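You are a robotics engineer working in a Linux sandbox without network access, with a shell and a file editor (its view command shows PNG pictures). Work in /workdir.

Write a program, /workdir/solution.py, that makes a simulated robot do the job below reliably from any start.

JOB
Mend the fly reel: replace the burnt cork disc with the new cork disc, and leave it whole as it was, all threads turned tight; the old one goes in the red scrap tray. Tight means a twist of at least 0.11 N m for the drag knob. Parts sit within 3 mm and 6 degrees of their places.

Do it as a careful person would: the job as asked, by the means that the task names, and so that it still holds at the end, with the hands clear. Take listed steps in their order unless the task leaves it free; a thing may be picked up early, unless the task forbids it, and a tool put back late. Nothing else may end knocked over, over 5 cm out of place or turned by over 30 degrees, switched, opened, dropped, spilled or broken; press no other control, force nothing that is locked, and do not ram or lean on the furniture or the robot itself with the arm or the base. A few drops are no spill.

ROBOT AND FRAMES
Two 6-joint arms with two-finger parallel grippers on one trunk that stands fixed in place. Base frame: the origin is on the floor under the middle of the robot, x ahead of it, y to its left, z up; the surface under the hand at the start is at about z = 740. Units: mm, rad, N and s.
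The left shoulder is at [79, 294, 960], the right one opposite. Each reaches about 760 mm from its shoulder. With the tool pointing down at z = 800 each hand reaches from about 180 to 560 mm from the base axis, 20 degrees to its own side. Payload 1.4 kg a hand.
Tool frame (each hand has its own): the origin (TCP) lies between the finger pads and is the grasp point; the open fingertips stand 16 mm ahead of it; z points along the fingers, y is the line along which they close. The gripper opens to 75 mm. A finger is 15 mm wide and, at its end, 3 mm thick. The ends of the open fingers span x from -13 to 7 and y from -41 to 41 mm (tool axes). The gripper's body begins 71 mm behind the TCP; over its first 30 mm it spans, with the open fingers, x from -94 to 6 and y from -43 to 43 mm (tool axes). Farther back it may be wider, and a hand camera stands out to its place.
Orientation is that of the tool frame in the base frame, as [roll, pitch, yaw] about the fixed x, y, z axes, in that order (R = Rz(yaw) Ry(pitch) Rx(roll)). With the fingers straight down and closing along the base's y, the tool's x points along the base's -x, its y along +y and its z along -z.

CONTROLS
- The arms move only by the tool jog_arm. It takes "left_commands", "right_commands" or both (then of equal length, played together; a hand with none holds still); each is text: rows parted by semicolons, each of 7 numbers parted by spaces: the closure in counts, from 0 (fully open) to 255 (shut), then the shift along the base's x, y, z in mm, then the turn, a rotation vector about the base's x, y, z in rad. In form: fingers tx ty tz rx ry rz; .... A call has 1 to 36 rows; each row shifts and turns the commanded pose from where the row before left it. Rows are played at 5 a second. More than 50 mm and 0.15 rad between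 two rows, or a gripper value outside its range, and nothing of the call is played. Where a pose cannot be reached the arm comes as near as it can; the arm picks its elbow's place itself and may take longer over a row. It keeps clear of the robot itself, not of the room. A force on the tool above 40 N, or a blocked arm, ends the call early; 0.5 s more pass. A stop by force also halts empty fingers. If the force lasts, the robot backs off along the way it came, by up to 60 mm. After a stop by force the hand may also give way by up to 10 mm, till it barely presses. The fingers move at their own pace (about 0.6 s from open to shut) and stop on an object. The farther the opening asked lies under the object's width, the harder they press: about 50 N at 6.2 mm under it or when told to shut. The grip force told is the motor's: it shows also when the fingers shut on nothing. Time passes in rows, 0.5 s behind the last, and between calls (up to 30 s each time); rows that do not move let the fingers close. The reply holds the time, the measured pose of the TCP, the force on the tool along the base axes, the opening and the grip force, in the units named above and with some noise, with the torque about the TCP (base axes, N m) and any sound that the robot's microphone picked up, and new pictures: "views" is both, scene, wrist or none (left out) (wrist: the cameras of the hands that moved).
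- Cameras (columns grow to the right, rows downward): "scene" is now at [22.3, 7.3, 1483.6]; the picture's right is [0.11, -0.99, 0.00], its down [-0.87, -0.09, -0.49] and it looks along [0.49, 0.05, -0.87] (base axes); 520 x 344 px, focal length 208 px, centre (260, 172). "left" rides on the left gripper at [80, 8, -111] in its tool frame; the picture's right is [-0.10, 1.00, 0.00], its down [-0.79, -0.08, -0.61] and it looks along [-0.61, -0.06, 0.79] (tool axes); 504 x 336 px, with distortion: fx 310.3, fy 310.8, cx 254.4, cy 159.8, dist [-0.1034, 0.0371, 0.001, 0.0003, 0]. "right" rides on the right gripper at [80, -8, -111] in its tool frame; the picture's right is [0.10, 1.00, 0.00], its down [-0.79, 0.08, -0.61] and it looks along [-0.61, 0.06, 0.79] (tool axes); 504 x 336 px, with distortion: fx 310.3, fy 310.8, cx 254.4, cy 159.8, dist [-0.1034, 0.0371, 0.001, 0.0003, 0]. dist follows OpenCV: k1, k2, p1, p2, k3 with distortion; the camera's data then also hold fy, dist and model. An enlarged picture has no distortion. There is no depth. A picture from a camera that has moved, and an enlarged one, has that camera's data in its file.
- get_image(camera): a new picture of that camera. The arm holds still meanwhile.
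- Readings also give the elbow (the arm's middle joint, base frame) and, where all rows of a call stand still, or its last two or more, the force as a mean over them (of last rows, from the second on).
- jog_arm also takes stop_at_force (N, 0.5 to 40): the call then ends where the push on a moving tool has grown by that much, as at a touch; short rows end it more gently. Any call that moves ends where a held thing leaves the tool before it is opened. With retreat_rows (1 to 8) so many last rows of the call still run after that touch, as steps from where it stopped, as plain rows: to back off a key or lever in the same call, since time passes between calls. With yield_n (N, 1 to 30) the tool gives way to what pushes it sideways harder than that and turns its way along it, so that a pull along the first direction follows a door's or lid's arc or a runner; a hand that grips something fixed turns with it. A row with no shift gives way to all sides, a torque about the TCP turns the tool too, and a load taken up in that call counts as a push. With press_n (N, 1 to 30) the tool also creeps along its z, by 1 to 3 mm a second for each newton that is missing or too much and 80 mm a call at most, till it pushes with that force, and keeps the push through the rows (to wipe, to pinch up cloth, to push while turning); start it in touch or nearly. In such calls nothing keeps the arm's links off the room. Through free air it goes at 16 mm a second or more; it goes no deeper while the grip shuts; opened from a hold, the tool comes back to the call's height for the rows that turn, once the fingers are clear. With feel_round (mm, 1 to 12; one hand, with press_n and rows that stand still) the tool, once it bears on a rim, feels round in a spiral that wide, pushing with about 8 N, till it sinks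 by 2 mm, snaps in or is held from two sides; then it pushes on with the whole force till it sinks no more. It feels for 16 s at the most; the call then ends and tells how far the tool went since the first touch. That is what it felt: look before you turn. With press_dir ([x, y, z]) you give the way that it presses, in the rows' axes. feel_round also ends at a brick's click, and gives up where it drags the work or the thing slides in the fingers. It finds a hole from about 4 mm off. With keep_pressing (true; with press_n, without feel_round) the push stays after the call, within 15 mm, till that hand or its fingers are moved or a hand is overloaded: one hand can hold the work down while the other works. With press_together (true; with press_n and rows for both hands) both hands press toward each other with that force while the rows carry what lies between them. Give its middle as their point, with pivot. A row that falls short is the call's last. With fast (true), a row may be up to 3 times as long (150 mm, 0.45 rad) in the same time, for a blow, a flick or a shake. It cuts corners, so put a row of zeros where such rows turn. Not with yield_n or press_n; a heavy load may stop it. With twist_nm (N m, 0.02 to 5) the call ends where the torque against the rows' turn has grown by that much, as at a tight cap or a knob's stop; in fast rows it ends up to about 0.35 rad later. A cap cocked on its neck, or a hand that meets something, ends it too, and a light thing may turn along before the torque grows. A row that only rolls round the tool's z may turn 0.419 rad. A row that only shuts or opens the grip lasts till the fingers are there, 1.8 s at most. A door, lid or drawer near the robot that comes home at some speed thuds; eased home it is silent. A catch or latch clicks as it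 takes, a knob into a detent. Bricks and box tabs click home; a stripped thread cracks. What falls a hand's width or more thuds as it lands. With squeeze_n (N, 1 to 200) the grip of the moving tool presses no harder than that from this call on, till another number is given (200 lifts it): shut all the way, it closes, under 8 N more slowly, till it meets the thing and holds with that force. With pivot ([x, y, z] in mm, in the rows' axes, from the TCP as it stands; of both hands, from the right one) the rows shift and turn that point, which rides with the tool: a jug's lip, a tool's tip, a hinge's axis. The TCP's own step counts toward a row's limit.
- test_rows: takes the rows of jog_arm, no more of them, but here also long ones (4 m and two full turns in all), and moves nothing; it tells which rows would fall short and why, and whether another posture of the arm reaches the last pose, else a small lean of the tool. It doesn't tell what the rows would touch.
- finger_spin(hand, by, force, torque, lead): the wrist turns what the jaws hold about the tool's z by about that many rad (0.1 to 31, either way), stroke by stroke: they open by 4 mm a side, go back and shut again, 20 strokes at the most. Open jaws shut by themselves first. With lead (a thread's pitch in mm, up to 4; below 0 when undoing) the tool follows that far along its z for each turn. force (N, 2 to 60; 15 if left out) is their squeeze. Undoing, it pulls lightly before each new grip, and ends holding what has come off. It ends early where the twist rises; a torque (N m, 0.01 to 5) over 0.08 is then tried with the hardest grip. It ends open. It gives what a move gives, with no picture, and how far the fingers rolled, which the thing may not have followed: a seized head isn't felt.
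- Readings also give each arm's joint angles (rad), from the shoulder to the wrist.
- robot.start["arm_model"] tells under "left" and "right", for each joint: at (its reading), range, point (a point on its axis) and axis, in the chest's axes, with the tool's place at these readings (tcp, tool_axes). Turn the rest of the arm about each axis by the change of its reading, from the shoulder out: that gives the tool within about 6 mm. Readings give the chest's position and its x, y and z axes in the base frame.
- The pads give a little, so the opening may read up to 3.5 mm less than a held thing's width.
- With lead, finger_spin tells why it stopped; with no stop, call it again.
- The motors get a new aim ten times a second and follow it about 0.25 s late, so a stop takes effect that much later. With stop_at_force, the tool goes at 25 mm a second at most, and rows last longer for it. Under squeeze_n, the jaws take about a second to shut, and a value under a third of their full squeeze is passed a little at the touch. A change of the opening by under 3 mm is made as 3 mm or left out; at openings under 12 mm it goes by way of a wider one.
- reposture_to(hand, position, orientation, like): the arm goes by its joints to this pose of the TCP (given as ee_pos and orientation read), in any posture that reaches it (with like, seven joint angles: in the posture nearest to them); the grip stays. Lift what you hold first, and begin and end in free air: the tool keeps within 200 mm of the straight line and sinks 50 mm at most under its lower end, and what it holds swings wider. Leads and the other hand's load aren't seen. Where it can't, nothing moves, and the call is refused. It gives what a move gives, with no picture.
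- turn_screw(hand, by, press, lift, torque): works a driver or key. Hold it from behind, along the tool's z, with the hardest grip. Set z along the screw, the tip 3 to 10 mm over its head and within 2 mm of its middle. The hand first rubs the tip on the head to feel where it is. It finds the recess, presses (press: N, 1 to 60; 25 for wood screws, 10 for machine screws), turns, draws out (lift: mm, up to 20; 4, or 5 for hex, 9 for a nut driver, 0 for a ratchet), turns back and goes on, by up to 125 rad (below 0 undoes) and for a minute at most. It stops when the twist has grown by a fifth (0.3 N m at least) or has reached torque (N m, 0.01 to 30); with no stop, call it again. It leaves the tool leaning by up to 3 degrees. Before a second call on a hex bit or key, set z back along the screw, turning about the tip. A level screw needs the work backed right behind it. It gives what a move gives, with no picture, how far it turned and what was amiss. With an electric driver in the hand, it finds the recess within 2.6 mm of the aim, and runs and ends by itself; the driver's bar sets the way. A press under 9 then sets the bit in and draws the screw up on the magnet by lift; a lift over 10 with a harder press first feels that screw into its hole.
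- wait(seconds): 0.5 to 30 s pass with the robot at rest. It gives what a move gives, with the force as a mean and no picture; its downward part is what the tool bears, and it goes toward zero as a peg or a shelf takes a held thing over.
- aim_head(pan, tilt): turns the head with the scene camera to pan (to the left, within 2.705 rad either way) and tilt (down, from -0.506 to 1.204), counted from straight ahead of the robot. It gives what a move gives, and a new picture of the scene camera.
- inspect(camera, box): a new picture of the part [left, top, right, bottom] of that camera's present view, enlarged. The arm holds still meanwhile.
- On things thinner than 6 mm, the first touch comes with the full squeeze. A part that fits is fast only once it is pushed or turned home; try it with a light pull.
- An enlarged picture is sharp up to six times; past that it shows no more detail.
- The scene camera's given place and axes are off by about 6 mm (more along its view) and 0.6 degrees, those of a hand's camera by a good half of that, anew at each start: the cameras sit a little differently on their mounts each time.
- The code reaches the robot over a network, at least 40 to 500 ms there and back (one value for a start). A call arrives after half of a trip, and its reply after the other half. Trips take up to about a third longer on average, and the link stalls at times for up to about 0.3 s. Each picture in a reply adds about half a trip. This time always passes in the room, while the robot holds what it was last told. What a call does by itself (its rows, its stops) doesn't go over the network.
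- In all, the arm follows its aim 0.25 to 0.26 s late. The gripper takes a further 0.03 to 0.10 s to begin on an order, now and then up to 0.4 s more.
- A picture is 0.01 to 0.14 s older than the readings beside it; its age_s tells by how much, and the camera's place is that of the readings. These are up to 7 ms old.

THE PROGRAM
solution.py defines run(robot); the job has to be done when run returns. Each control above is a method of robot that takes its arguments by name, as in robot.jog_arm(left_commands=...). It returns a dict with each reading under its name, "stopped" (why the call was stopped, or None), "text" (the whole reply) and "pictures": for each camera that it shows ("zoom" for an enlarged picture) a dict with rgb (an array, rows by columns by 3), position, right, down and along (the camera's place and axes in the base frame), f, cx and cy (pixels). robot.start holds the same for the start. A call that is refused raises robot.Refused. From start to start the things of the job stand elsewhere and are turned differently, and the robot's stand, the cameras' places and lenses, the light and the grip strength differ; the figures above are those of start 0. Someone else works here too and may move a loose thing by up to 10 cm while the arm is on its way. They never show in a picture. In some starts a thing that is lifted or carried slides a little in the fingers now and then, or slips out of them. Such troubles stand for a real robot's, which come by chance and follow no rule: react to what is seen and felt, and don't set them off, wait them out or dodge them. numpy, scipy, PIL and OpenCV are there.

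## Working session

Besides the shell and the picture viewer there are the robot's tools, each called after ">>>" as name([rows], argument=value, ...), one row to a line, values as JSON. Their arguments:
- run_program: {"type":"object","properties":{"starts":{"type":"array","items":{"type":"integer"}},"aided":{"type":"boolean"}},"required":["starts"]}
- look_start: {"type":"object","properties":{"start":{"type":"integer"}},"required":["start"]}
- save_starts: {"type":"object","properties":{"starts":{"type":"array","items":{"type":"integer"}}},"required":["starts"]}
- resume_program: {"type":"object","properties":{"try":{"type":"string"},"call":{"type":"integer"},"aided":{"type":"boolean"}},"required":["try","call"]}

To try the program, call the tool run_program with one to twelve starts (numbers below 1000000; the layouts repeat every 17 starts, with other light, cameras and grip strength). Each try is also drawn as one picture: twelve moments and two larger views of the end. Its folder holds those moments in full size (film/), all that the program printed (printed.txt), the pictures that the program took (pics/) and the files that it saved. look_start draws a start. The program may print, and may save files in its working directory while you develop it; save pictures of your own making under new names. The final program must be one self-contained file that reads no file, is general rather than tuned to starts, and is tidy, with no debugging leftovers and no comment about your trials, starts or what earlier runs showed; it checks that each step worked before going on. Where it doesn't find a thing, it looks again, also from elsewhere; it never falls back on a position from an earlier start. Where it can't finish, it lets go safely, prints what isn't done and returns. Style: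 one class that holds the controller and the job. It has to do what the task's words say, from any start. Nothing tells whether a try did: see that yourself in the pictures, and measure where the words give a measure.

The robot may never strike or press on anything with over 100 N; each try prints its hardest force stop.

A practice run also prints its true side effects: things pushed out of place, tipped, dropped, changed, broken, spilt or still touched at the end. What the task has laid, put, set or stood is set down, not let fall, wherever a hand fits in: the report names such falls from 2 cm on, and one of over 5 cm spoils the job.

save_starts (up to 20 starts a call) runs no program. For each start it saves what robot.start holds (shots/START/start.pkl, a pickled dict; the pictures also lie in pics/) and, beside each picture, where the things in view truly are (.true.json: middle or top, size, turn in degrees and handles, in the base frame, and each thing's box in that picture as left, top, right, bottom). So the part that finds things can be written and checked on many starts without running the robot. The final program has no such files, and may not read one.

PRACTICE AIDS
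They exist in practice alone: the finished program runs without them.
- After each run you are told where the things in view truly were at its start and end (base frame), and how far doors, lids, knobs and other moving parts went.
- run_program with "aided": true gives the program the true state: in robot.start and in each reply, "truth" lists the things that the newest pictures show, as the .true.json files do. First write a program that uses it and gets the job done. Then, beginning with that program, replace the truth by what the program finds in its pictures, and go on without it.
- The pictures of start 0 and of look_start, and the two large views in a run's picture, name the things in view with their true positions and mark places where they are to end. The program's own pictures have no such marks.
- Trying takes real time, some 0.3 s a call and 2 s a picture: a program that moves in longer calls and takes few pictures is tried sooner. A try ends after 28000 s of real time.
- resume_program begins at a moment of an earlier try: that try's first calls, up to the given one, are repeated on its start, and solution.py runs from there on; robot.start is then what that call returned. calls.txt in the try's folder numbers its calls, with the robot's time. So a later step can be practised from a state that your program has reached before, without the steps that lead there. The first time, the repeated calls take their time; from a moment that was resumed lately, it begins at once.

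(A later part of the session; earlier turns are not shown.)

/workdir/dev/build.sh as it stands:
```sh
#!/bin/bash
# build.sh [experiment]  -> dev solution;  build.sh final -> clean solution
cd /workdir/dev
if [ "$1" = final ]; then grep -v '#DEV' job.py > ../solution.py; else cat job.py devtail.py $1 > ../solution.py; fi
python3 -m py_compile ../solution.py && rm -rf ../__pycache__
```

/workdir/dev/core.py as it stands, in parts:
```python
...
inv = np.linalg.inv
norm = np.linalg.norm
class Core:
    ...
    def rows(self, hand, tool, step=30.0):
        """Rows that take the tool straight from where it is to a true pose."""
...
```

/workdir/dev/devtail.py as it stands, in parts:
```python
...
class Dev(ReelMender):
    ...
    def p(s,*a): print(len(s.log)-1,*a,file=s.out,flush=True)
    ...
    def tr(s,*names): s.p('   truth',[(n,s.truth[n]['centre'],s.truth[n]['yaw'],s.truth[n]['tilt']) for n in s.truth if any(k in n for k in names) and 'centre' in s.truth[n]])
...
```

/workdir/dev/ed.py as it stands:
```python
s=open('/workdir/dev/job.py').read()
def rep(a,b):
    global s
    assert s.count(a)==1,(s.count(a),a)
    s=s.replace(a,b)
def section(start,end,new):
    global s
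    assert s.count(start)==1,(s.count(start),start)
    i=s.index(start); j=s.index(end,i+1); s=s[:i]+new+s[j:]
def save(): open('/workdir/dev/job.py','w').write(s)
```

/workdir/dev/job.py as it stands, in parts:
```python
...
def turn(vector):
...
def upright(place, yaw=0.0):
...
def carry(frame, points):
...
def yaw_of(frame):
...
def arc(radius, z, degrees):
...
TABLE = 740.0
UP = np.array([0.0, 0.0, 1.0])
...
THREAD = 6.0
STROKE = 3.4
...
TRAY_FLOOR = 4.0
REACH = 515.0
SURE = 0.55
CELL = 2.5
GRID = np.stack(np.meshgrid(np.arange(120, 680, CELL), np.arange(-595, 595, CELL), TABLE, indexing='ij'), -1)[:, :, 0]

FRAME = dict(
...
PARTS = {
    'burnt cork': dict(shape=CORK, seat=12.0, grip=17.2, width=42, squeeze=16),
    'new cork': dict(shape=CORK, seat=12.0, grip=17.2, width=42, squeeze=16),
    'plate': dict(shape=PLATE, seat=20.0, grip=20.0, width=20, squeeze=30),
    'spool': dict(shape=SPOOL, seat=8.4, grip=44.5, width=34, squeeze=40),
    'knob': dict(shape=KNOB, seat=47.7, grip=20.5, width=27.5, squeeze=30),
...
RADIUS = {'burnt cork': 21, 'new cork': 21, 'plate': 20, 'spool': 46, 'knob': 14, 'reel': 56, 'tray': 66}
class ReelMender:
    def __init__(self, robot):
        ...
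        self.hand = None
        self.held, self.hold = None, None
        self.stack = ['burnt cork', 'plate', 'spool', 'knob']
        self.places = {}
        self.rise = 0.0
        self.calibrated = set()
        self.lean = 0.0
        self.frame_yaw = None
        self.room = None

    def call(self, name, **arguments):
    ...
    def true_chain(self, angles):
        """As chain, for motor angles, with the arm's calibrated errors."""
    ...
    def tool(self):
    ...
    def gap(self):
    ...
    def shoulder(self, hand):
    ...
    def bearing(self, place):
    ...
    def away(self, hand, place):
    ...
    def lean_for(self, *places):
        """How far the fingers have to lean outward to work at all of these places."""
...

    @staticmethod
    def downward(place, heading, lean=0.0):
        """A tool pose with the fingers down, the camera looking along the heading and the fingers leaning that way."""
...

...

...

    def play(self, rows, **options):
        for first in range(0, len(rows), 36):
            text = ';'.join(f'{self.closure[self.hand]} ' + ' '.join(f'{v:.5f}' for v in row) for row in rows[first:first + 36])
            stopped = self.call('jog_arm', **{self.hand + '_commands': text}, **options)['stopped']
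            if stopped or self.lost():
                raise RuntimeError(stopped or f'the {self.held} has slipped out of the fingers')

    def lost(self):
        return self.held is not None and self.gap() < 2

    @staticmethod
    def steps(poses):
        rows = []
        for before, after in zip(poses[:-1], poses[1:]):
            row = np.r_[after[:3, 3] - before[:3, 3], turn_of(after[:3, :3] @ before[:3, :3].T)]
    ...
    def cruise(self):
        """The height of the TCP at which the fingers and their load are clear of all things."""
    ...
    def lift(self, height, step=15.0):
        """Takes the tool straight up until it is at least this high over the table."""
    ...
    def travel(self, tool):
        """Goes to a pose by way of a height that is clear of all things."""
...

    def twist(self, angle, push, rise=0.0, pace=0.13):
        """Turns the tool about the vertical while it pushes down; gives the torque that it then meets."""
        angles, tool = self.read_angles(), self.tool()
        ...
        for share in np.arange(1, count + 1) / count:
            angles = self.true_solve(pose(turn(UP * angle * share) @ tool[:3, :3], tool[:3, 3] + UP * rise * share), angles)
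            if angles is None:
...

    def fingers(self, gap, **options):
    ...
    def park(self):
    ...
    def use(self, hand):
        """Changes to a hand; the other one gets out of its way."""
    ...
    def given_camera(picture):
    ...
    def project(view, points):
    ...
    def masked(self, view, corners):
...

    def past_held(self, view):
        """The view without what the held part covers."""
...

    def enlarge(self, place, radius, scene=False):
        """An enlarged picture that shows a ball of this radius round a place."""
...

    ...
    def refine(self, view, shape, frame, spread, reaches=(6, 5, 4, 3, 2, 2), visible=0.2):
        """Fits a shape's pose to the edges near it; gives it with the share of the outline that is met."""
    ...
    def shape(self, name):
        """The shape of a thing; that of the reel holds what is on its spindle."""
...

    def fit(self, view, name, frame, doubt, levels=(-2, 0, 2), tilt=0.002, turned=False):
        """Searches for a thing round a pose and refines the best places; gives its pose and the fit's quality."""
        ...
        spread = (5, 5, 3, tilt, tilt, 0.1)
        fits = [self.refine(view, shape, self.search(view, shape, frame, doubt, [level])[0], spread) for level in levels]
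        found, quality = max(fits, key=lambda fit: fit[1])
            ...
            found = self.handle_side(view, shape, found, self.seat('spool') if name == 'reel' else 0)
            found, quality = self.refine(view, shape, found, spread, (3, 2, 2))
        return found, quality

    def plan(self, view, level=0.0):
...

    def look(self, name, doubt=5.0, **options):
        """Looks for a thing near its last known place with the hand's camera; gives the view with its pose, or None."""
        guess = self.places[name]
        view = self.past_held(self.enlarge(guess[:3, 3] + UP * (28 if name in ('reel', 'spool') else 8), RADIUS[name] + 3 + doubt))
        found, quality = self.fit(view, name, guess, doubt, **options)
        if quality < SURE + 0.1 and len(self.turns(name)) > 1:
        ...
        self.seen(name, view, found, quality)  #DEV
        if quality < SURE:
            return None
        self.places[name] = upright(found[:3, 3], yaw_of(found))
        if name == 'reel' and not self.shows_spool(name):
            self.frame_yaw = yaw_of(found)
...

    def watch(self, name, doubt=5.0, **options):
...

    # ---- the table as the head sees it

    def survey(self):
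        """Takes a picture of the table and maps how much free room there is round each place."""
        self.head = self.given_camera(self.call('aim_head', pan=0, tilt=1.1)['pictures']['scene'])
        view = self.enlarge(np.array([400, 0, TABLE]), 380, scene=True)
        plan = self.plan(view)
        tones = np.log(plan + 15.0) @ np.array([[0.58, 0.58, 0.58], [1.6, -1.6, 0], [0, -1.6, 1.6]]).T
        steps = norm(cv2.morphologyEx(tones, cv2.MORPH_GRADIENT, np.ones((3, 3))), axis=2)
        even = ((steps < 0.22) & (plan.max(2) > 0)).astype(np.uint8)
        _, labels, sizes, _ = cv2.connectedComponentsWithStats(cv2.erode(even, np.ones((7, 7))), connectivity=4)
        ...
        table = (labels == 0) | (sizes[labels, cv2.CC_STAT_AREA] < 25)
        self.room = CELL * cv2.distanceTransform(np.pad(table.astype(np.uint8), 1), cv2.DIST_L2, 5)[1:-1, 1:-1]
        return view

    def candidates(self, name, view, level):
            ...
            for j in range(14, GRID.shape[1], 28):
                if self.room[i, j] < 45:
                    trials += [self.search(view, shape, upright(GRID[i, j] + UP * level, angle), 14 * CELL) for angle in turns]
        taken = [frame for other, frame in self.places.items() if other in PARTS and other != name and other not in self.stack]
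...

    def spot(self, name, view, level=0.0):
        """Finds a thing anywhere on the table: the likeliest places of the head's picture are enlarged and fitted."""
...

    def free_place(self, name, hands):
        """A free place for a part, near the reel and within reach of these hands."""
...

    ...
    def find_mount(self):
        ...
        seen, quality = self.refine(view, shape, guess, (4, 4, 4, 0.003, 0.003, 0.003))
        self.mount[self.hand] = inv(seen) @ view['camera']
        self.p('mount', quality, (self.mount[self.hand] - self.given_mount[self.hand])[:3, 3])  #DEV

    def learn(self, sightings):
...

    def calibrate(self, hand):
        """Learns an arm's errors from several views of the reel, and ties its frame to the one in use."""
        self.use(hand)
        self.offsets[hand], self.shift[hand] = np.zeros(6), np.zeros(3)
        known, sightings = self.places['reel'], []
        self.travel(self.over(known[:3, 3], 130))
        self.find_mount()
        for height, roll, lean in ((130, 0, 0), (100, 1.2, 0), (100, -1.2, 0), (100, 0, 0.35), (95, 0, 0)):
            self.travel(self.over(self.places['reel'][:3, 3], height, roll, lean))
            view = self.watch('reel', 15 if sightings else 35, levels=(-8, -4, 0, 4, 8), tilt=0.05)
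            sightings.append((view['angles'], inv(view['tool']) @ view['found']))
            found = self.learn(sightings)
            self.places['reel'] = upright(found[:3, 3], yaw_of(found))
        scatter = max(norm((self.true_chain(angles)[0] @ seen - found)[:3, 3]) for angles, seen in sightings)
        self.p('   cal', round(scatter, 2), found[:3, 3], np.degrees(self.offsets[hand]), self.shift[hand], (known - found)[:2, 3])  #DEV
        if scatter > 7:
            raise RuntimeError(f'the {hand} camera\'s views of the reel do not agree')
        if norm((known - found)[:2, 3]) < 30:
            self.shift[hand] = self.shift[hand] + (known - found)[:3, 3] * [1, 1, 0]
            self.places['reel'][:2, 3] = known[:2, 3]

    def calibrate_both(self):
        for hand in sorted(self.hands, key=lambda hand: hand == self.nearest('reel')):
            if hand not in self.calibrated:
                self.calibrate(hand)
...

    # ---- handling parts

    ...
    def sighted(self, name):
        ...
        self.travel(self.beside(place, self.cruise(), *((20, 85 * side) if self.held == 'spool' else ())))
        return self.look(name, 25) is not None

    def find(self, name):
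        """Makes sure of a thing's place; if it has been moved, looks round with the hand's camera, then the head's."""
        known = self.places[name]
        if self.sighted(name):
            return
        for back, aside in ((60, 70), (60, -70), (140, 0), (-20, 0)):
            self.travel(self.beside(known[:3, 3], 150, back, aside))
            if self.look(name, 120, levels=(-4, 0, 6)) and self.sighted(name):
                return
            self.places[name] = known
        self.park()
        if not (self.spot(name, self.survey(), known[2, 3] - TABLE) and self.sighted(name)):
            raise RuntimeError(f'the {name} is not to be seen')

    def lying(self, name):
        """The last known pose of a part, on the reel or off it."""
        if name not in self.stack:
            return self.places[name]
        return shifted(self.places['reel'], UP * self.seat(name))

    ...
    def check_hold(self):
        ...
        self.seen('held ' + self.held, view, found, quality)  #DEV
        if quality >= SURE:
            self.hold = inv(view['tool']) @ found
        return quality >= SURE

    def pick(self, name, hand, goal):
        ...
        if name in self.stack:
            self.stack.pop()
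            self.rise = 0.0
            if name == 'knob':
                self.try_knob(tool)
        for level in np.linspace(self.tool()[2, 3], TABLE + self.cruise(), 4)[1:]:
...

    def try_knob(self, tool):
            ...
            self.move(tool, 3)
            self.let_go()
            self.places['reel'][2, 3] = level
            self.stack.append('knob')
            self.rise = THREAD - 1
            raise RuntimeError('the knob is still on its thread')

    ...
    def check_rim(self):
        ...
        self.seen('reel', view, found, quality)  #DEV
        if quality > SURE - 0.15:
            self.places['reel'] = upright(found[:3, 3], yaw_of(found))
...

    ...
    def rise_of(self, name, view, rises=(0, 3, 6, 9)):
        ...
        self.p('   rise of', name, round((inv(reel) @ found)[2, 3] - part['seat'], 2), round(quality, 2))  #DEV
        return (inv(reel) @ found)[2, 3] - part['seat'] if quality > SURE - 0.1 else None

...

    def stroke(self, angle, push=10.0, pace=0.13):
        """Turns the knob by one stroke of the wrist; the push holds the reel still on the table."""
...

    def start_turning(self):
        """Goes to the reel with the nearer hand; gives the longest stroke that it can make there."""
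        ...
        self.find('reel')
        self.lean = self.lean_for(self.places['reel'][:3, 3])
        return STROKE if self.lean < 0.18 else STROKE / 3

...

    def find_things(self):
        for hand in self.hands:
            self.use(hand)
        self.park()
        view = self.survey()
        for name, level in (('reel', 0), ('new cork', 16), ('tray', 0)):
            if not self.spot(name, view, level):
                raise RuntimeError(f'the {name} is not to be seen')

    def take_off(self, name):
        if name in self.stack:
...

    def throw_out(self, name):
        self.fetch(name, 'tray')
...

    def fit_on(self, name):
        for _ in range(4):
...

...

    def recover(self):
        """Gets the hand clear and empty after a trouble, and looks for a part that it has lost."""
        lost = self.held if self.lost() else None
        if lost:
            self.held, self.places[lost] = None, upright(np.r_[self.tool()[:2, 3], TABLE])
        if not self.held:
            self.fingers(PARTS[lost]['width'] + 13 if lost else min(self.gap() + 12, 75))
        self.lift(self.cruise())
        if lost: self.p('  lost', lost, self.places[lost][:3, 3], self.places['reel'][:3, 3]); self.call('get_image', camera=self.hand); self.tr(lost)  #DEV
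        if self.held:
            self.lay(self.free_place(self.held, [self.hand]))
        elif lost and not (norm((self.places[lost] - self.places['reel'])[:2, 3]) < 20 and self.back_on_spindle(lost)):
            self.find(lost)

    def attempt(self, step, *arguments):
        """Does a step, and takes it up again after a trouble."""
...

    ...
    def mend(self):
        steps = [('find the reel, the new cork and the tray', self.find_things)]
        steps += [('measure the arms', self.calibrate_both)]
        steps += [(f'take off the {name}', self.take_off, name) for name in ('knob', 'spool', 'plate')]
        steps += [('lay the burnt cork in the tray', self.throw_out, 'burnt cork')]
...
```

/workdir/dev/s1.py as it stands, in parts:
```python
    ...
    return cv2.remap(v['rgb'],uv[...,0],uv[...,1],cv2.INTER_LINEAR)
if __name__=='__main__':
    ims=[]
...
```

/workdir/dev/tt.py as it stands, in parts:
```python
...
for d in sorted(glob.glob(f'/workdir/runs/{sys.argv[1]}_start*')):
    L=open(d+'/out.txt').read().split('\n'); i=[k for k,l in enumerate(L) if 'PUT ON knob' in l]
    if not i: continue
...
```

```bash
cd /workdir && cat > dev/q.py <<'E'
"""quality statistics of the fits: q.py 018 019"""
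import sys,glob,re,collections,numpy as np
Q=collections.defaultdict(list)
for r in sys.argv[1:]:
  for d in glob.glob(f'/workdir/runs/{r}_start*'):
    for l in open(d+'/out.txt'):
        m=re.match(r'(\d+) +see ([a-z ]+?) ([\d.]+) \[',l)
        if m and not m[2].startswith('scene'): Q[m[2]].append((float(m[3]),d.split('/')[-1].replace('start','')+':'+m[1]))
        m=re.match(r'(\d+) +rise of ([a-z ]+?) (\S+) ([\d.]+)',l)
        if m: Q['rise '+m[2]].append((float(m[4]),d.split('/')[-1].replace('start','')+':'+m[1]))
        m=re.match(r'(\d+) mount ([\d.]+)',l)
        if m: Q['mount'].append((round(float(m[2]),2),d.split('/')[-1].replace('start','')+':'+m[1]))
for k,v in sorted(Q.items()):
    v.sort(); q=[x[0] for x in v]; print(k,len(v),np.percentile(q,[5,50]).round(2),' '.join(f'{a}@{b}' for a,b in v[:4]))
E
python3 dev/q.py 016 017 018
```

```text
burnt cork 27 [0.94 0.97] 0.94@016_8:288 0.94@018_16:293 0.94@018_4:302 0.95@016_10:323
held burnt cork 36 [0.78 0.9 ] 0.73@016_12:243 0.77@016_2:253 0.79@016_15:252 0.79@018_6:295
held knob 71 [0.81 0.88] 0.79@016_2:180 0.8@018_15:425 0.81@016_9:395 0.81@018_13:209
held new cork 39 [0.8  0.93] 0.73@016_8:327 0.8@018_14:312 0.8@018_4:317 0.8@018_6:323
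held plate 62 [0.59 0.71] 0.52@018_6:260 0.57@016_9:320 0.58@016_2:318 0.59@016_2:231
held spool 62 [0.74 0.88] 0.72@016_9:211 0.74@016_9:208 0.74@018_4:231 0.74@018_4:411
knob 76 [0.56 0.88] 0.52@018_27:468 0.54@018_27:472 0.55@018_22:426 0.55@018_27:476
mount 44 [0.93 0.99] 0.91@018_27:16 0.93@016_14:16 0.93@016_7:16 0.93@018_16:15
new cork 68 [0.8  0.93] 0.78@018_27:360 0.78@018_27:368 0.79@016_7:312 0.8@018_22:327
plate 73 [0.65 0.82] 0.01@018_15:335 0.06@018_15:341 0.63@018_6:368 0.64@018_6:362
reel 1389 [0.74 0.84] 0.53@016_14:52 0.63@018_27:447 0.66@016_9:103 0.66@016_9:167
rise knob 521 [0.68 0.83] 0.55@018_22:555 0.56@016_9:486 0.57@016_8:471 0.58@018_14:150
rise new 6 [0.03 0.18] 0.03@016_10:385 0.04@018_4:336 0.14@016_7:353 0.22@018_16:347
rise new cork 9 [0.82 0.86] 0.8@018_22:356 0.84@018_27:395 0.86@016_8:348 0.86@016_9:306
rise plate 15 [0.54 0.65] 0.51@016_10:424 0.55@016_9:340 0.57@018_6:391 0.58@018_4:391
rise spool 16 [0.82 0.88] 0.8@018_6:424 0.83@016_10:464 0.84@018_4:427 0.86@016_2:380
spool 65 [0.76 0.89] 0.17@018_13:374 0.72@018_6:400 0.75@018_4:401 0.76@016_2:215
tray 16 [0.66 0.71] 0.64@018_16:302 0.66@016_2:255 0.67@018_14:285 0.68@016_15:250
```

```bash
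cd /workdir/dev && S=0.85 python3 v.py 018_27:468,472 018_22:426 018_6:260,391 016_9:320 016_10:424 016_14:52 018_13:374 && awk '$1>=466 && $1<=490' ../runs/018_start27/out.txt | cut -c1-150 | head -14;  awk '$1>=372 && $1<=384' ../runs/018_start13/out.txt | cut -c1-150 | head
```

```text
468   see knob 0.52 [ 339.41 -112.06  740.48] [0. 0.] -107.5 in tool [ 1.55  1.57 96.61]
470   see knob 0.93 [ 341.98 -111.56  736.67] [-0. -0.] -107.5 in tool [-43.01 -82.93 153.81]
472   see knob 0.54 [ 340.27 -113.38  740.5 ] [-0.  0.] -107.5 in tool [ 1.87 -3.4  94.99]
474   see knob 0.97 [ 337.88 -117.1   744.74] [0. 0.] -107.5 in tool [-37.7   78.46 143.33]
476   see knob 0.55 [ 339.24 -112.03  740.64] [0. 0.] -107.5 in tool [-4.81  4.81 97.52]
478   see knob 1.0 [ 339.96 -111.43  736.56] [-0. -0.] -107.5 in tool [-134.48   -1.29  152.76]
480   see knob 0.59 [ 339.69 -112.58  740.22] [-0.01 -0.  ] -107.5 in tool [-1.36  0.78 96.34]
483   see knob 0.97 [ 339.97 -112.7   740.2 ] [-0. -0.] -107.5 in tool [-0.15 -1.06 39.48]
485   see knob 0.86 [ 339.97 -112.91  739.41] [-0. -0.] -107.5 in tool [ 0.21  0.29 21.54]
486 gripped t 1021.7 [ 340.05 -114.37  759.02] [-0.01 -1.53 33.76] F [0.2, 0.3, 0.4] T [0.0, 0.01, -0.02] gap 26.5 27.2
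489    truth [('reel frame', [456.0, -58.0, 769.0], -107.0, 0), ('drag knob', [343.0, -116.0, 818.0], -101.0, 0)]
490   see held knob 0.85 [ 340.85 -113.88  807.9 ] [-0.1   0.16] -107.4 in tool [-0.87  0.03 20.27]
490 PUT ON knob
374   see spool 0.17 [ 345.28 -154.95  744.1 ] [-0.01 -0.03] -101.4 in tool [10.26 26.29 92.46]
376   see spool 0.94 [ 334.92 -217.27  737.45] [ 0.04 -0.02] -100.0 in tool [  5.9  -97.15 151.27]
378   see spool 0.92 [ 333.09 -218.98  737.45] [0.04 0.03] -100.2 in tool [  1.4   -1.97 100.36]
381   see spool 0.92 [ 332.09 -217.79  738.05] [0.06 0.05] -100.0 in tool [-0.12  0.45 62.81]
383   see spool 0.9 [ 331.96 -217.87  738.  ] [0.1 0.1] -100.0 in tool [-0.52 -0.44 45.25]
384 gripped t 847.2 [ 331.51 -218.06  782.37] [ 0.04  0.15 45.57] F [0.4, -0.1, 0.7] T [0.02, 0.02, 0.0] gap 33.0 35.8
```

View /tmp/a.png

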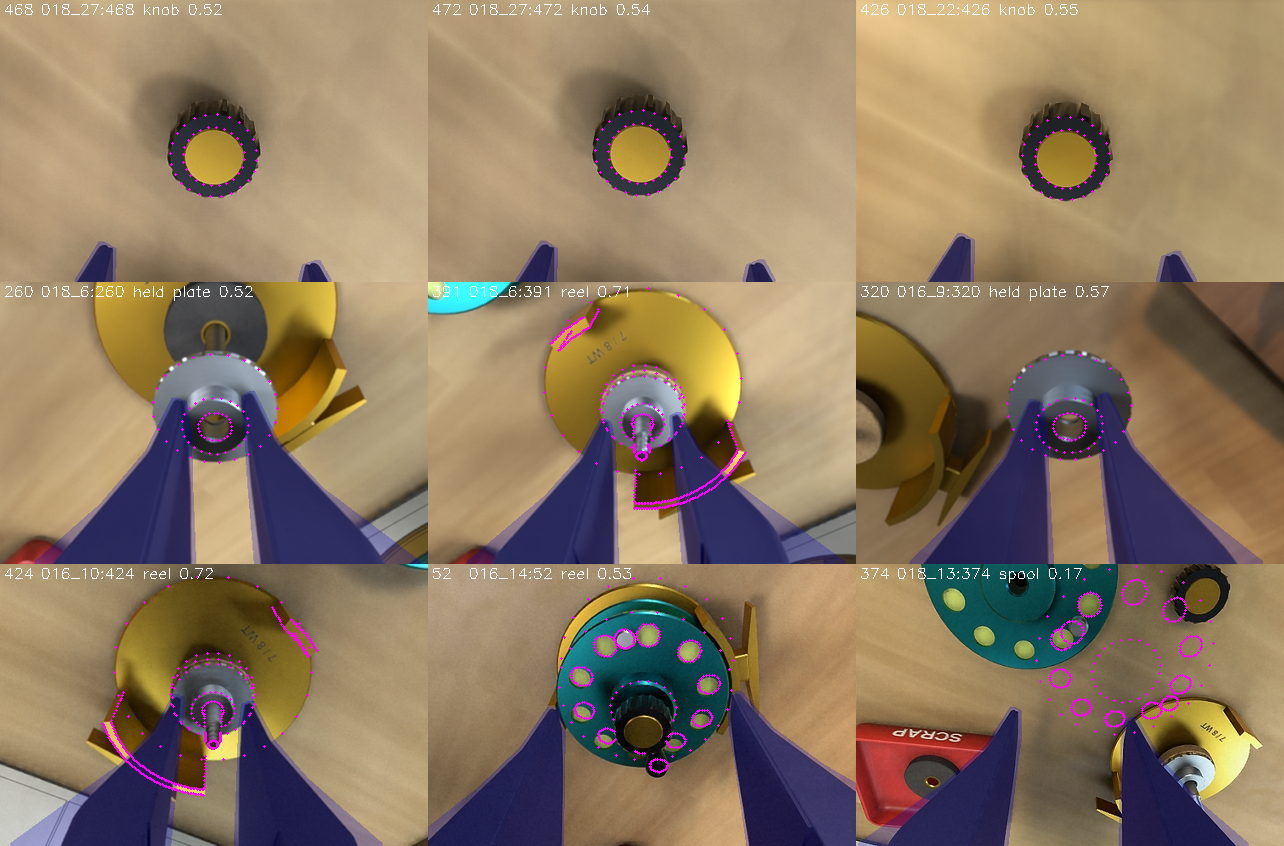

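```bash
cd /workdir/dev && cat > fp.py <<'E'
"""false-positive levels of wide searches in views that lack the part"""
from replay import *
import multiprocessing as mp
def without(c,view,name,frame):
    for x,y,radius,low,high in PARTS[name]['shape']['solids']:
        points=np.array(arc(radius+2,low,range(0,360,15))+arc(radius+2,high,range(0,360,15)))+[x,y,0]
        points=carry(frame,points)
        if carry(inv(view['camera']),points)[:,2].min()<10: continue
        hull=cv2.convexHull(c.project(view,points).astype(np.float32),returnPoints=False)
        view=c.masked(view,points[hull.ravel()])
    return view
def one(r):
    c=open_run(r); out=[]
    ns=[f[0] for f in c.fits if f[1] in('reel','tray','spool','new cork','plate') and f[0]>60]
    ns=[n for n in ns if 1][::9]
    for n in ns:
        v=get(c,n); v=c.past_held(v)
        for o in PARTS:
            if o!=c.held and (o in c.places or o in c.stack): v=without(c,v,o,c.lying(o))
        g=upright(onz(v,v['centre'],TABLE)[0])
        for name in('knob','plate','new cork'):
            F,q=c.fit(v,name,g,60,levels=(-4,0,6)); out.append((name,round(q,2),r.replace('start','')+f':{n}',F[:3,3].round()))
    return out
if __name__=='__main__':
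    with mp.Pool(4) as p: R=sum(p.map(one,[os.path.basename(d) for d in glob.glob('../runs/018_*')]),[])
    for name in('knob','plate','new cork'):
        v=sorted([r for r in R if r[0]==name],key=lambda r:-r[1]); print(name,len(v),np.percentile([r[1] for r in v],[50,90]),[r[1:3] for r in v[:6]])
E
nproc; time python3 fp.py 2>&1 | tail
```

```text
2
knob 79 [0.26 0.48] [(0.76, '018_14:267'), (0.54, '018_13:61'), (0.52, '018_4:361'), (0.52, '018_14:315'), (0.5, '018_22:188'), (0.5, '018_4:190')]
plate 79 [0.27 0.43] [(0.62, '018_14:61'), (0.52, '018_14:566'), (0.5, '018_15:210'), (0.5, '018_4:190'), (0.47, '018_27:430'), (0.45, '018_22:484')]
new cork 79 [0.2  0.41] [(0.71, '018_15:68'), (0.71, '018_22:553'), (0.62, '018_4:609'), (0.61, '018_14:503'), (0.6, '018_13:304'), (0.58, '018_13:595')]
real	0m19.822s
user	0m36.356s
sys	0m2.087s
```

```bash
cd /workdir/dev && cat > fp2.py <<'E'
from fp import *
ims=[]
for r,n,name in (('018_start14',267,'knob'),('018_start13',61,'knob'),('018_start4',361,'knob'),('018_start14',61,'plate'),('018_start15',68,'new cork'),('018_start22',553,'new cork')):
    c=open_run(r); v=get(c,n); v=c.past_held(v)
    for o in PARTS:
        if o!=c.held and (o in c.places or o in c.stack): v=without(c,v,o,c.lying(o))
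    g=upright(onz(v,v['centre'],TABLE)[0]); F,q=c.fit(v,name,g,60,levels=(-4,0,6))
    v['rgb']=np.where(v['free'][...,None]>0,v['rgb'],v['rgb']*.75+[0,0,50]).astype(np.uint8)
    ims.append(draw(v,{**c.shape(name),'n':24},F,.7)); print(q,F[:3,3])
sheet(ims)
E
python3 fp2.py
```

```text
0.7647058823529411 [298.12 -87.03 740.08]
0.5416666666666666 [ 450.65 -171.45  740.64]
0.5172413793103449 [282.25  82.19 736.33]
0.6190476190476191 [403.19 -66.75 740.69]
0.7142857142857143 [ 306.5  -108.96  735.97]
0.7142857142857143 [ 465.98 -155.54  745.65]
```

View /tmp/a.png

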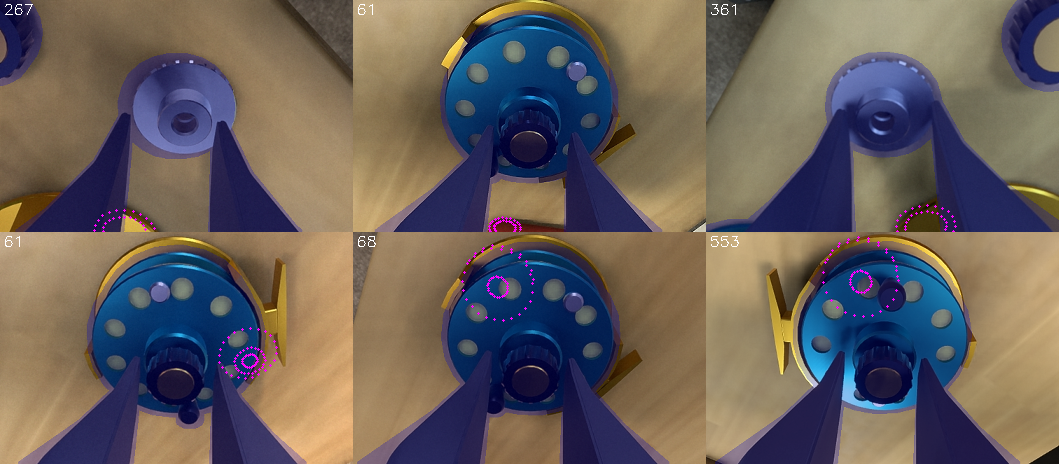

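```bash
cd /workdir/dev && cp job.py job_v1.py && cat > /tmp/p1.py <<'E'
from ed import *
rep("SURE = 0.55\n","SURE = 0.55\nLIKELY = 0.4\nHEAD_POSES = ((0.0, 1.1), (0.35, 0.95), (-0.35, 0.95))\n")
rep("        self.held, self.hold = None, None\n","        self.held, self.hold = None, None\n        self.missing = None\n")
rep("        self.calibrated = set()\n","")
rep("        self.frame_yaw = None\n","        self.frame_yaw = None\n        self.home = None\n")
section("    def play(self","    @staticmethod\n    def steps",'''    def play(self, rows, **options):
        """Plays rows with the hand in use; a stop or the loss of the held part is a trouble."""
        for first in range(0, len(rows), 36):
            text = ';'.join(f'{self.closure[self.hand]} ' + ' '.join(f'{v:.5f}' for v in row) for row in rows[first:first + 36])
            stopped = self.call('jog_arm', **{self.hand + '_commands': text}, **options)['stopped']
            if self.held and (self.gap() < 2 or 'left the tool' in str(stopped)):
                frame = self.tool() @ self.hold
                self.missing, self.held = self.held, None
                self.places[self.missing] = upright(np.r_[frame[:2, 3], TABLE], yaw_of(frame))
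                raise RuntimeError(f'the {self.missing} has slipped out of the fingers')
            if stopped:
                raise RuntimeError(stopped)

''')
rep('''    def twist(self, angle, push, rise=0.0, pace=0.13):
        """Turns the tool about the vertical while it pushes down; gives the torque that it then meets."""''',
'''    def twist(self, angle, push, shift, pace):
        """Turns the tool about the vertical and shifts it while it pushes down; gives the torque that it then meets."""''')
rep("tool[:3, 3] + UP * rise * share), angles)","tool[:3, 3] + shift * share), angles)")
section("    def past_held(self","    def enlarge(",'''    def without(self, view, name, frame):
        """The view without what a part at this pose covers."""
        for x, y, radius, low, high in PARTS[name]['shape']['solids']:
            points = np.array(arc(radius + 1, low, range(0, 360, 15)) + arc(radius + 1, high, range(0, 360, 15))) + [x, y, 0]
            points = carry(frame, points)
            if carry(inv(view['camera']), points)[:, 2].min() > 20:
                hull = cv2.convexHull(self.project(view, points).astype(np.float32), returnPoints=False)
                view = self.masked(view, points[hull.ravel()])
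        return view

    def past_held(self, view):
        return self.without(view, self.held, view['tool'] @ self.hold) if self.held else view

    def past_others(self, view, name):
        """The view without the other parts, which could be mistaken for this one."""
        for other in PARTS:
            if other not in (name, self.held) and (other in self.stack or other in self.places):
                view = self.without(view, other, self.lying(other))
        return view

''')
rep("levels=(-2, 0, 2), tilt=0.002, turned=False):","levels=(-2, 0, 2), tilt=0.002, turned=False, visible=0.2):")
rep("doubt, [level])[0], spread) for level in levels]","doubt, [level])[0], spread, visible=visible)\n                for level in levels]")
rep("found, quality = self.refine(view, shape, found, spread, (3, 2, 2))","found, quality = self.refine(view, shape, found, spread, (3, 2, 2), visible)")
rep('''        view = self.past_held(self.enlarge(guess[:3, 3] + UP * (28 if name in ('reel', 'spool') else 8), RADIUS[name] + 3 + doubt))
''','''        middle = guess[:3, 3] + UP * (28 if name in ('reel', 'spool') else 8)
        view = self.past_held(self.enlarge(middle, max(RADIUS[name] + 3 + doubt, 3 * doubt)))
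        if name in PARTS and doubt > 20:
            view, options = self.past_others(view, name), dict(options, visible=0.6)
''')
section("    # ---- the table as the head sees it","        plan = self.plan(view)\n",'''    # ---- the table as the head sees it

    def survey(self, pan, tilt):
        """The head's picture of the table."""
        self.head = self.given_camera(self.call('aim_head', pan=pan, tilt=tilt)['pictures']['scene'])
        return self.enlarge(np.array([400, 400 * pan, TABLE]), 380, scene=True)

    def map_room(self, view):
        """Maps how much free room there is round each place on the table."""
''')
rep("cv2.DIST_L2, 5)[1:-1, 1:-1]\n        return view\n","cv2.DIST_L2, 5)[1:-1, 1:-1]\n")
rep("                if self.room[i, j] < 45:\n","                if min(self.away(hand, GRID[i, j]) for hand in self.hands) < 600:\n")
rep("    def spot(self, name, view, level=0.0):","    def spot(self, name, view, level):")
rep('''    def free_place(self''','''    def locate(self, name, levels=(0,)):
        """Finds a thing anywhere on the table: with the head's camera from several angles, else with the hands' cameras."""
        self.park()
        for angles in HEAD_POSES:
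            view = self.survey(*angles)
            if angles == HEAD_POSES[0]:
                self.map_room(view)
            if any(self.spot(name, view, level) for level in levels):
                return
        known, worker = self.places.get(name), self.hand
        for hand in [worker] if self.held else self.hands:
            self.use(hand)
            for x, y in ((260, 340), (380, 340), (380, 170), (260, 170), (260, 0), (380, 0)):
                place = np.array([x, y * np.sign(self.shoulder(hand)[1]), TABLE])
                self.travel(self.over(place, 170))
                self.places[name] = upright(place + turn(UP * self.bearing(place)) @ [60, 0, 0])
                if self.look(name, 120, levels=range(-8, int(max(levels)) + 9, 8), turned=True):
                    return self.use(worker)
        self.use(worker)
        self.places[name] = known
        self.places = {thing: frame for thing, frame in self.places.items() if frame is not None}
        raise RuntimeError(f'the {name} is not to be seen')

    def free_place(self''')
rep('''        self.mount[self.hand] = inv(seen) @ view['camera']
''','''        if quality < SURE:
            raise RuntimeError(f'the {self.hand} camera does not show its fingers')
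        self.mount[self.hand] = inv(seen) @ view['camera']
''')
section("    def calibrate(self","    # ---- handling parts",'''    def calibrate(self, hand):
        """Learns an arm's errors from several views of the reel, and ties its frame to that of the head's camera."""
        self.use(hand)
        self.offsets[hand], self.shift[hand] = np.zeros(6), np.zeros(3)
        sightings = []
        try:
            for height, roll, lean in ((130, 0, 0), (100, 1.2, 0), (100, -1.2, 0), (100, 0, 0.35), (95, 0, 0)):
                self.travel(self.over(self.places['reel'][:3, 3], height, roll, lean))
                if not sightings:
                    self.find_mount()
                view = self.watch('reel', 15 if sightings else 35, levels=(-8, -4, 0, 4, 8), tilt=0.05)
                sightings.append((view['angles'], inv(view['tool']) @ view['found']))
                found = self.learn(sightings)
                self.places['reel'] = upright(found[:3, 3], yaw_of(found))
        finally:
            self.locate('reel')
        scatter = max(norm((self.true_chain(angles)[0] @ seen - found)[:3, 3]) for angles, seen in sightings)
        self.p('   cal', round(scatter, 2), found[:3, 3], np.degrees(self.offsets[hand]), self.shift[hand], (self.places['reel'] - found)[:2, 3])  #DEV
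        tie = (self.places['reel'] - found)[:3, 3] * [1, 1, 0]
        if scatter > 7 or norm(tie) > 40:
            raise RuntimeError(f'the {hand} camera\\'s views of the reel do not agree')
        self.shift[hand] = self.shift[hand] + tie

''')
section("    def find(self","    def lying(",'''    def find(self, name):
        """Makes sure of a thing's place; if it has been moved, looks round with the hand's camera, then everywhere."""
        known = self.places[name]
        if self.sighted(name):
            return
        level = known[2, 3] - TABLE
        levels = (level, 0) if level > 6 else (0,)
        for back, aside in ((60, 70), (60, -70), (140, 0), (-20, 0)):
            self.travel(self.beside(known[:3, 3], 150, back, aside))
            if self.look(name, 120, levels=np.arange(-4, level + 7, 5) - level) and self.sighted(name):
                return
            self.places[name] = known
        self.locate(name, levels)
        if not self.sighted(name):
            self.places[name] = known
            raise RuntimeError(f'the {name} is not to be seen')

''')
rep("        return self.look(name, 25) is not None","        return self.look(name, 25, levels=(-4, 0, 4)) is not None")
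rep('''        if quality >= SURE:
            self.hold = inv(view['tool']) @ found
        return quality >= SURE''','''        if quality > LIKELY:
            self.hold = inv(view['tool']) @ found
        return quality > LIKELY''')
rep("        if quality > SURE - 0.15:","        if quality > LIKELY:")
rep("if quality > SURE - 0.1 else None","if quality > LIKELY else None")
rep('''        self.let_go()
        self.watch(name, 8)
''','''        self.let_go()
        if not self.look(name, 8):
            self.missing = name
            raise RuntimeError(f'the {name} does not lie where it was set down')
''')
rep('''            self.stack.pop()
            self.rise = 0.0
            return False
        if rise > (THREAD''','''            self.missing, self.rise = self.stack.pop(), 0.0
            self.places[name] = upright(np.r_[view['found'][:2, 3], TABLE], yaw_of(self.places[name]))
            raise RuntimeError(f'the {name} is not on the spindle')
        if rise > (THREAD''')
section("    def stroke(self","    def start_turning",'''    def stroke(self, angle, push=14.0, pace=0.13):
        """Turns the knob by one stroke of the wrist; the push holds the reel on the table, and keeps it near its home."""
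        self.grip('knob', 200)
        rise = np.clip(self.rise + angle / (2 * np.pi), 0, THREAD)
        homeward = np.clip(0.4 * (self.home - self.places['reel'])[:2, 3], -2.5, 2.5)
        torque = self.twist(angle, push, np.r_[homeward, rise - self.rise], pace)
        self.rise = rise
        self.fingers(38)
        return torque

''')
rep('''        self.lean = self.lean_for(self.places['reel'][:3, 3])
        return STROKE''','''        self.home = self.places['reel']
        self.lean = self.lean_for(self.home[:3, 3])
        return STROKE''')
section("    def find_things(self","    def take_off(",'''    def find_things(self):
        for hand in self.hands:
            self.use(hand)
        for name, levels in (('reel', (0,)), ('new cork', (16, 0)), ('tray', (0,))):
            if name not in self.places:
                self.locate(name, levels)

''')
section("    def throw_out(self","    def fit_on(",'''    def in_tray(self, name):
        return bool(np.all(abs(carry(inv(self.places['tray']), self.lying(name)[:3, 3])) < [40, 30, 12]))

    def throw_out(self, name):
        if not self.in_tray(name):
            self.fetch(name, 'tray')
            self.find('tray')
            self.lay(self.places['tray'][:3, 3] + UP * TRAY_FLOOR)
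        if not self.in_tray(name):
            raise RuntimeError(f'the {name} is not in the tray')

''')
section("    def recover(self","    def attempt(",'''    def recover(self):
        """Gets the hand clear and empty after a trouble, and looks for a part that is missing."""
        if not self.held:
            self.fingers(min(max(self.gap(), PARTS[self.missing]['width'] if self.missing else 0) + 12, 75))
        self.lift(self.cruise())
        if self.missing: self.p('  lost', self.missing, self.places[self.missing][:3, 3], self.places['reel'][:3, 3]); self.call('get_image', camera=self.hand); self.tr(self.missing)  #DEV
        if self.held:
            self.lay(self.free_place(self.held, [self.hand]))
        elif self.missing:
            near = norm((self.places[self.missing] - self.places['reel'])[:2, 3]) < 20
            if not (near and self.back_on_spindle(self.missing)):
                self.find(self.missing)
            self.missing = None

''')
rep("        steps += [('measure the arms', self.calibrate_both)]\n","        steps += [(f'measure the {hand} arm', self.calibrate, hand) for hand in self.hands]\n")
save()
E
python3 /tmp/p1.py && ./build.sh && grep -n "self.lost\|calibrated" job.py
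```

```text
Traceback (most recent call last):
  File "/tmp/p1.py", line 1, in <module>
    from ed import *
ModuleNotFoundError: No module named 'ed'
```

```bash
cd /workdir/dev && PYTHONPATH=. python3 /tmp/p1.py && ./build.sh && grep -n "self.lost\|calibrated\b" job.py
```

```text
174:        """As chain, for motor angles, with the arm's calibrated errors."""
341:        """A picture with its slopes, its calibrated camera and the mask of what the fingers leave free."""
```

```bash
cd /workdir/dev && cat > /tmp/p2.py <<'E'
from ed import *
rep('''    def look(self, name, doubt=5.0, **options):
        """Looks for a thing near its last known place with the hand's camera; gives the view with its pose, or None."""
        guess = self.places[name]
''','''    def look(self, name, doubt=5.0, guess=None, **options):
        """Looks for a thing near a guess or its last known place with the hand's camera; gives the view with its pose, or None."""
        guess = self.places[name] if guess is None else guess
''')
section("    def locate(self","    def free_place(",'''    def locate(self, name, level=0.0):
        """Finds a thing anywhere on the table: with the head's camera from several angles, else with the hands' cameras."""
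        self.park()
        for angles in HEAD_POSES:
            view = self.survey(*angles)
            if angles == HEAD_POSES[0]:
                self.map_room(view)
            if self.spot(name, view, level):
                return
        worker = self.hand
        found = any(self.sweep(name, hand) for hand in ([worker] if self.held else self.hands))
        self.use(worker)
        if not found:
            raise RuntimeError(f'the {name} is not to be seen')

    def sweep(self, name, hand):
        """Looks for a thing all over a hand's side of the table."""
        self.use(hand)
        for x, y in ((260, 340), (380, 340), (380, 170), (260, 170), (260, 0), (380, 0)):
            place = np.array([x, y * np.sign(self.shoulder(hand)[1]), TABLE])
            self.travel(self.over(place, 170))
            if self.look(name, 120, upright(place + turn(UP * self.bearing(place)) @ [60, 0, 0]), levels=LEVELS):
                return True
        return False

''')
rep("HEAD_POSES = (","LEVELS = np.arange(-4.0, 22, 5)\nHEAD_POSES = (")
section("    def find(self","    def lying(",'''    def look_round(self, name):
        """Looks for a thing where it was last seen, then from several places round about."""
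        known = self.places[name]
        if self.sighted(name):
            return True
        for back, aside in ((60, 70), (60, -70), (140, 0), (-20, 0)):
            self.travel(self.beside(known[:3, 3], 150, back, aside))
            if self.look(name, 120, levels=LEVELS + TABLE - known[2, 3]) and self.sighted(name):
                return True
            self.places[name] = known
        return False

    def find(self, name):
        """Makes sure of a thing's place, wherever it has been moved to."""
        known = self.places[name]
        if not self.look_round(name):
            self.locate(name, known[2, 3] - TABLE)
            if not self.look_round(name):
                self.places[name] = known
                raise RuntimeError(f'the {name} is not to be seen')

''')
rep('''        for name, levels in (('reel', (0,)), ('new cork', (16, 0)), ('tray', (0,))):
            if name not in self.places:
                self.locate(name, levels)
''','''        for name, level in (('reel', 0), ('new cork', 16), ('tray', 0)):
            if name not in self.places:
                self.locate(name, level)
''')
save()
E
PYTHONPATH=. python3 /tmp/p2.py && ./build.sh && echo ok
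```

```text
ok
```

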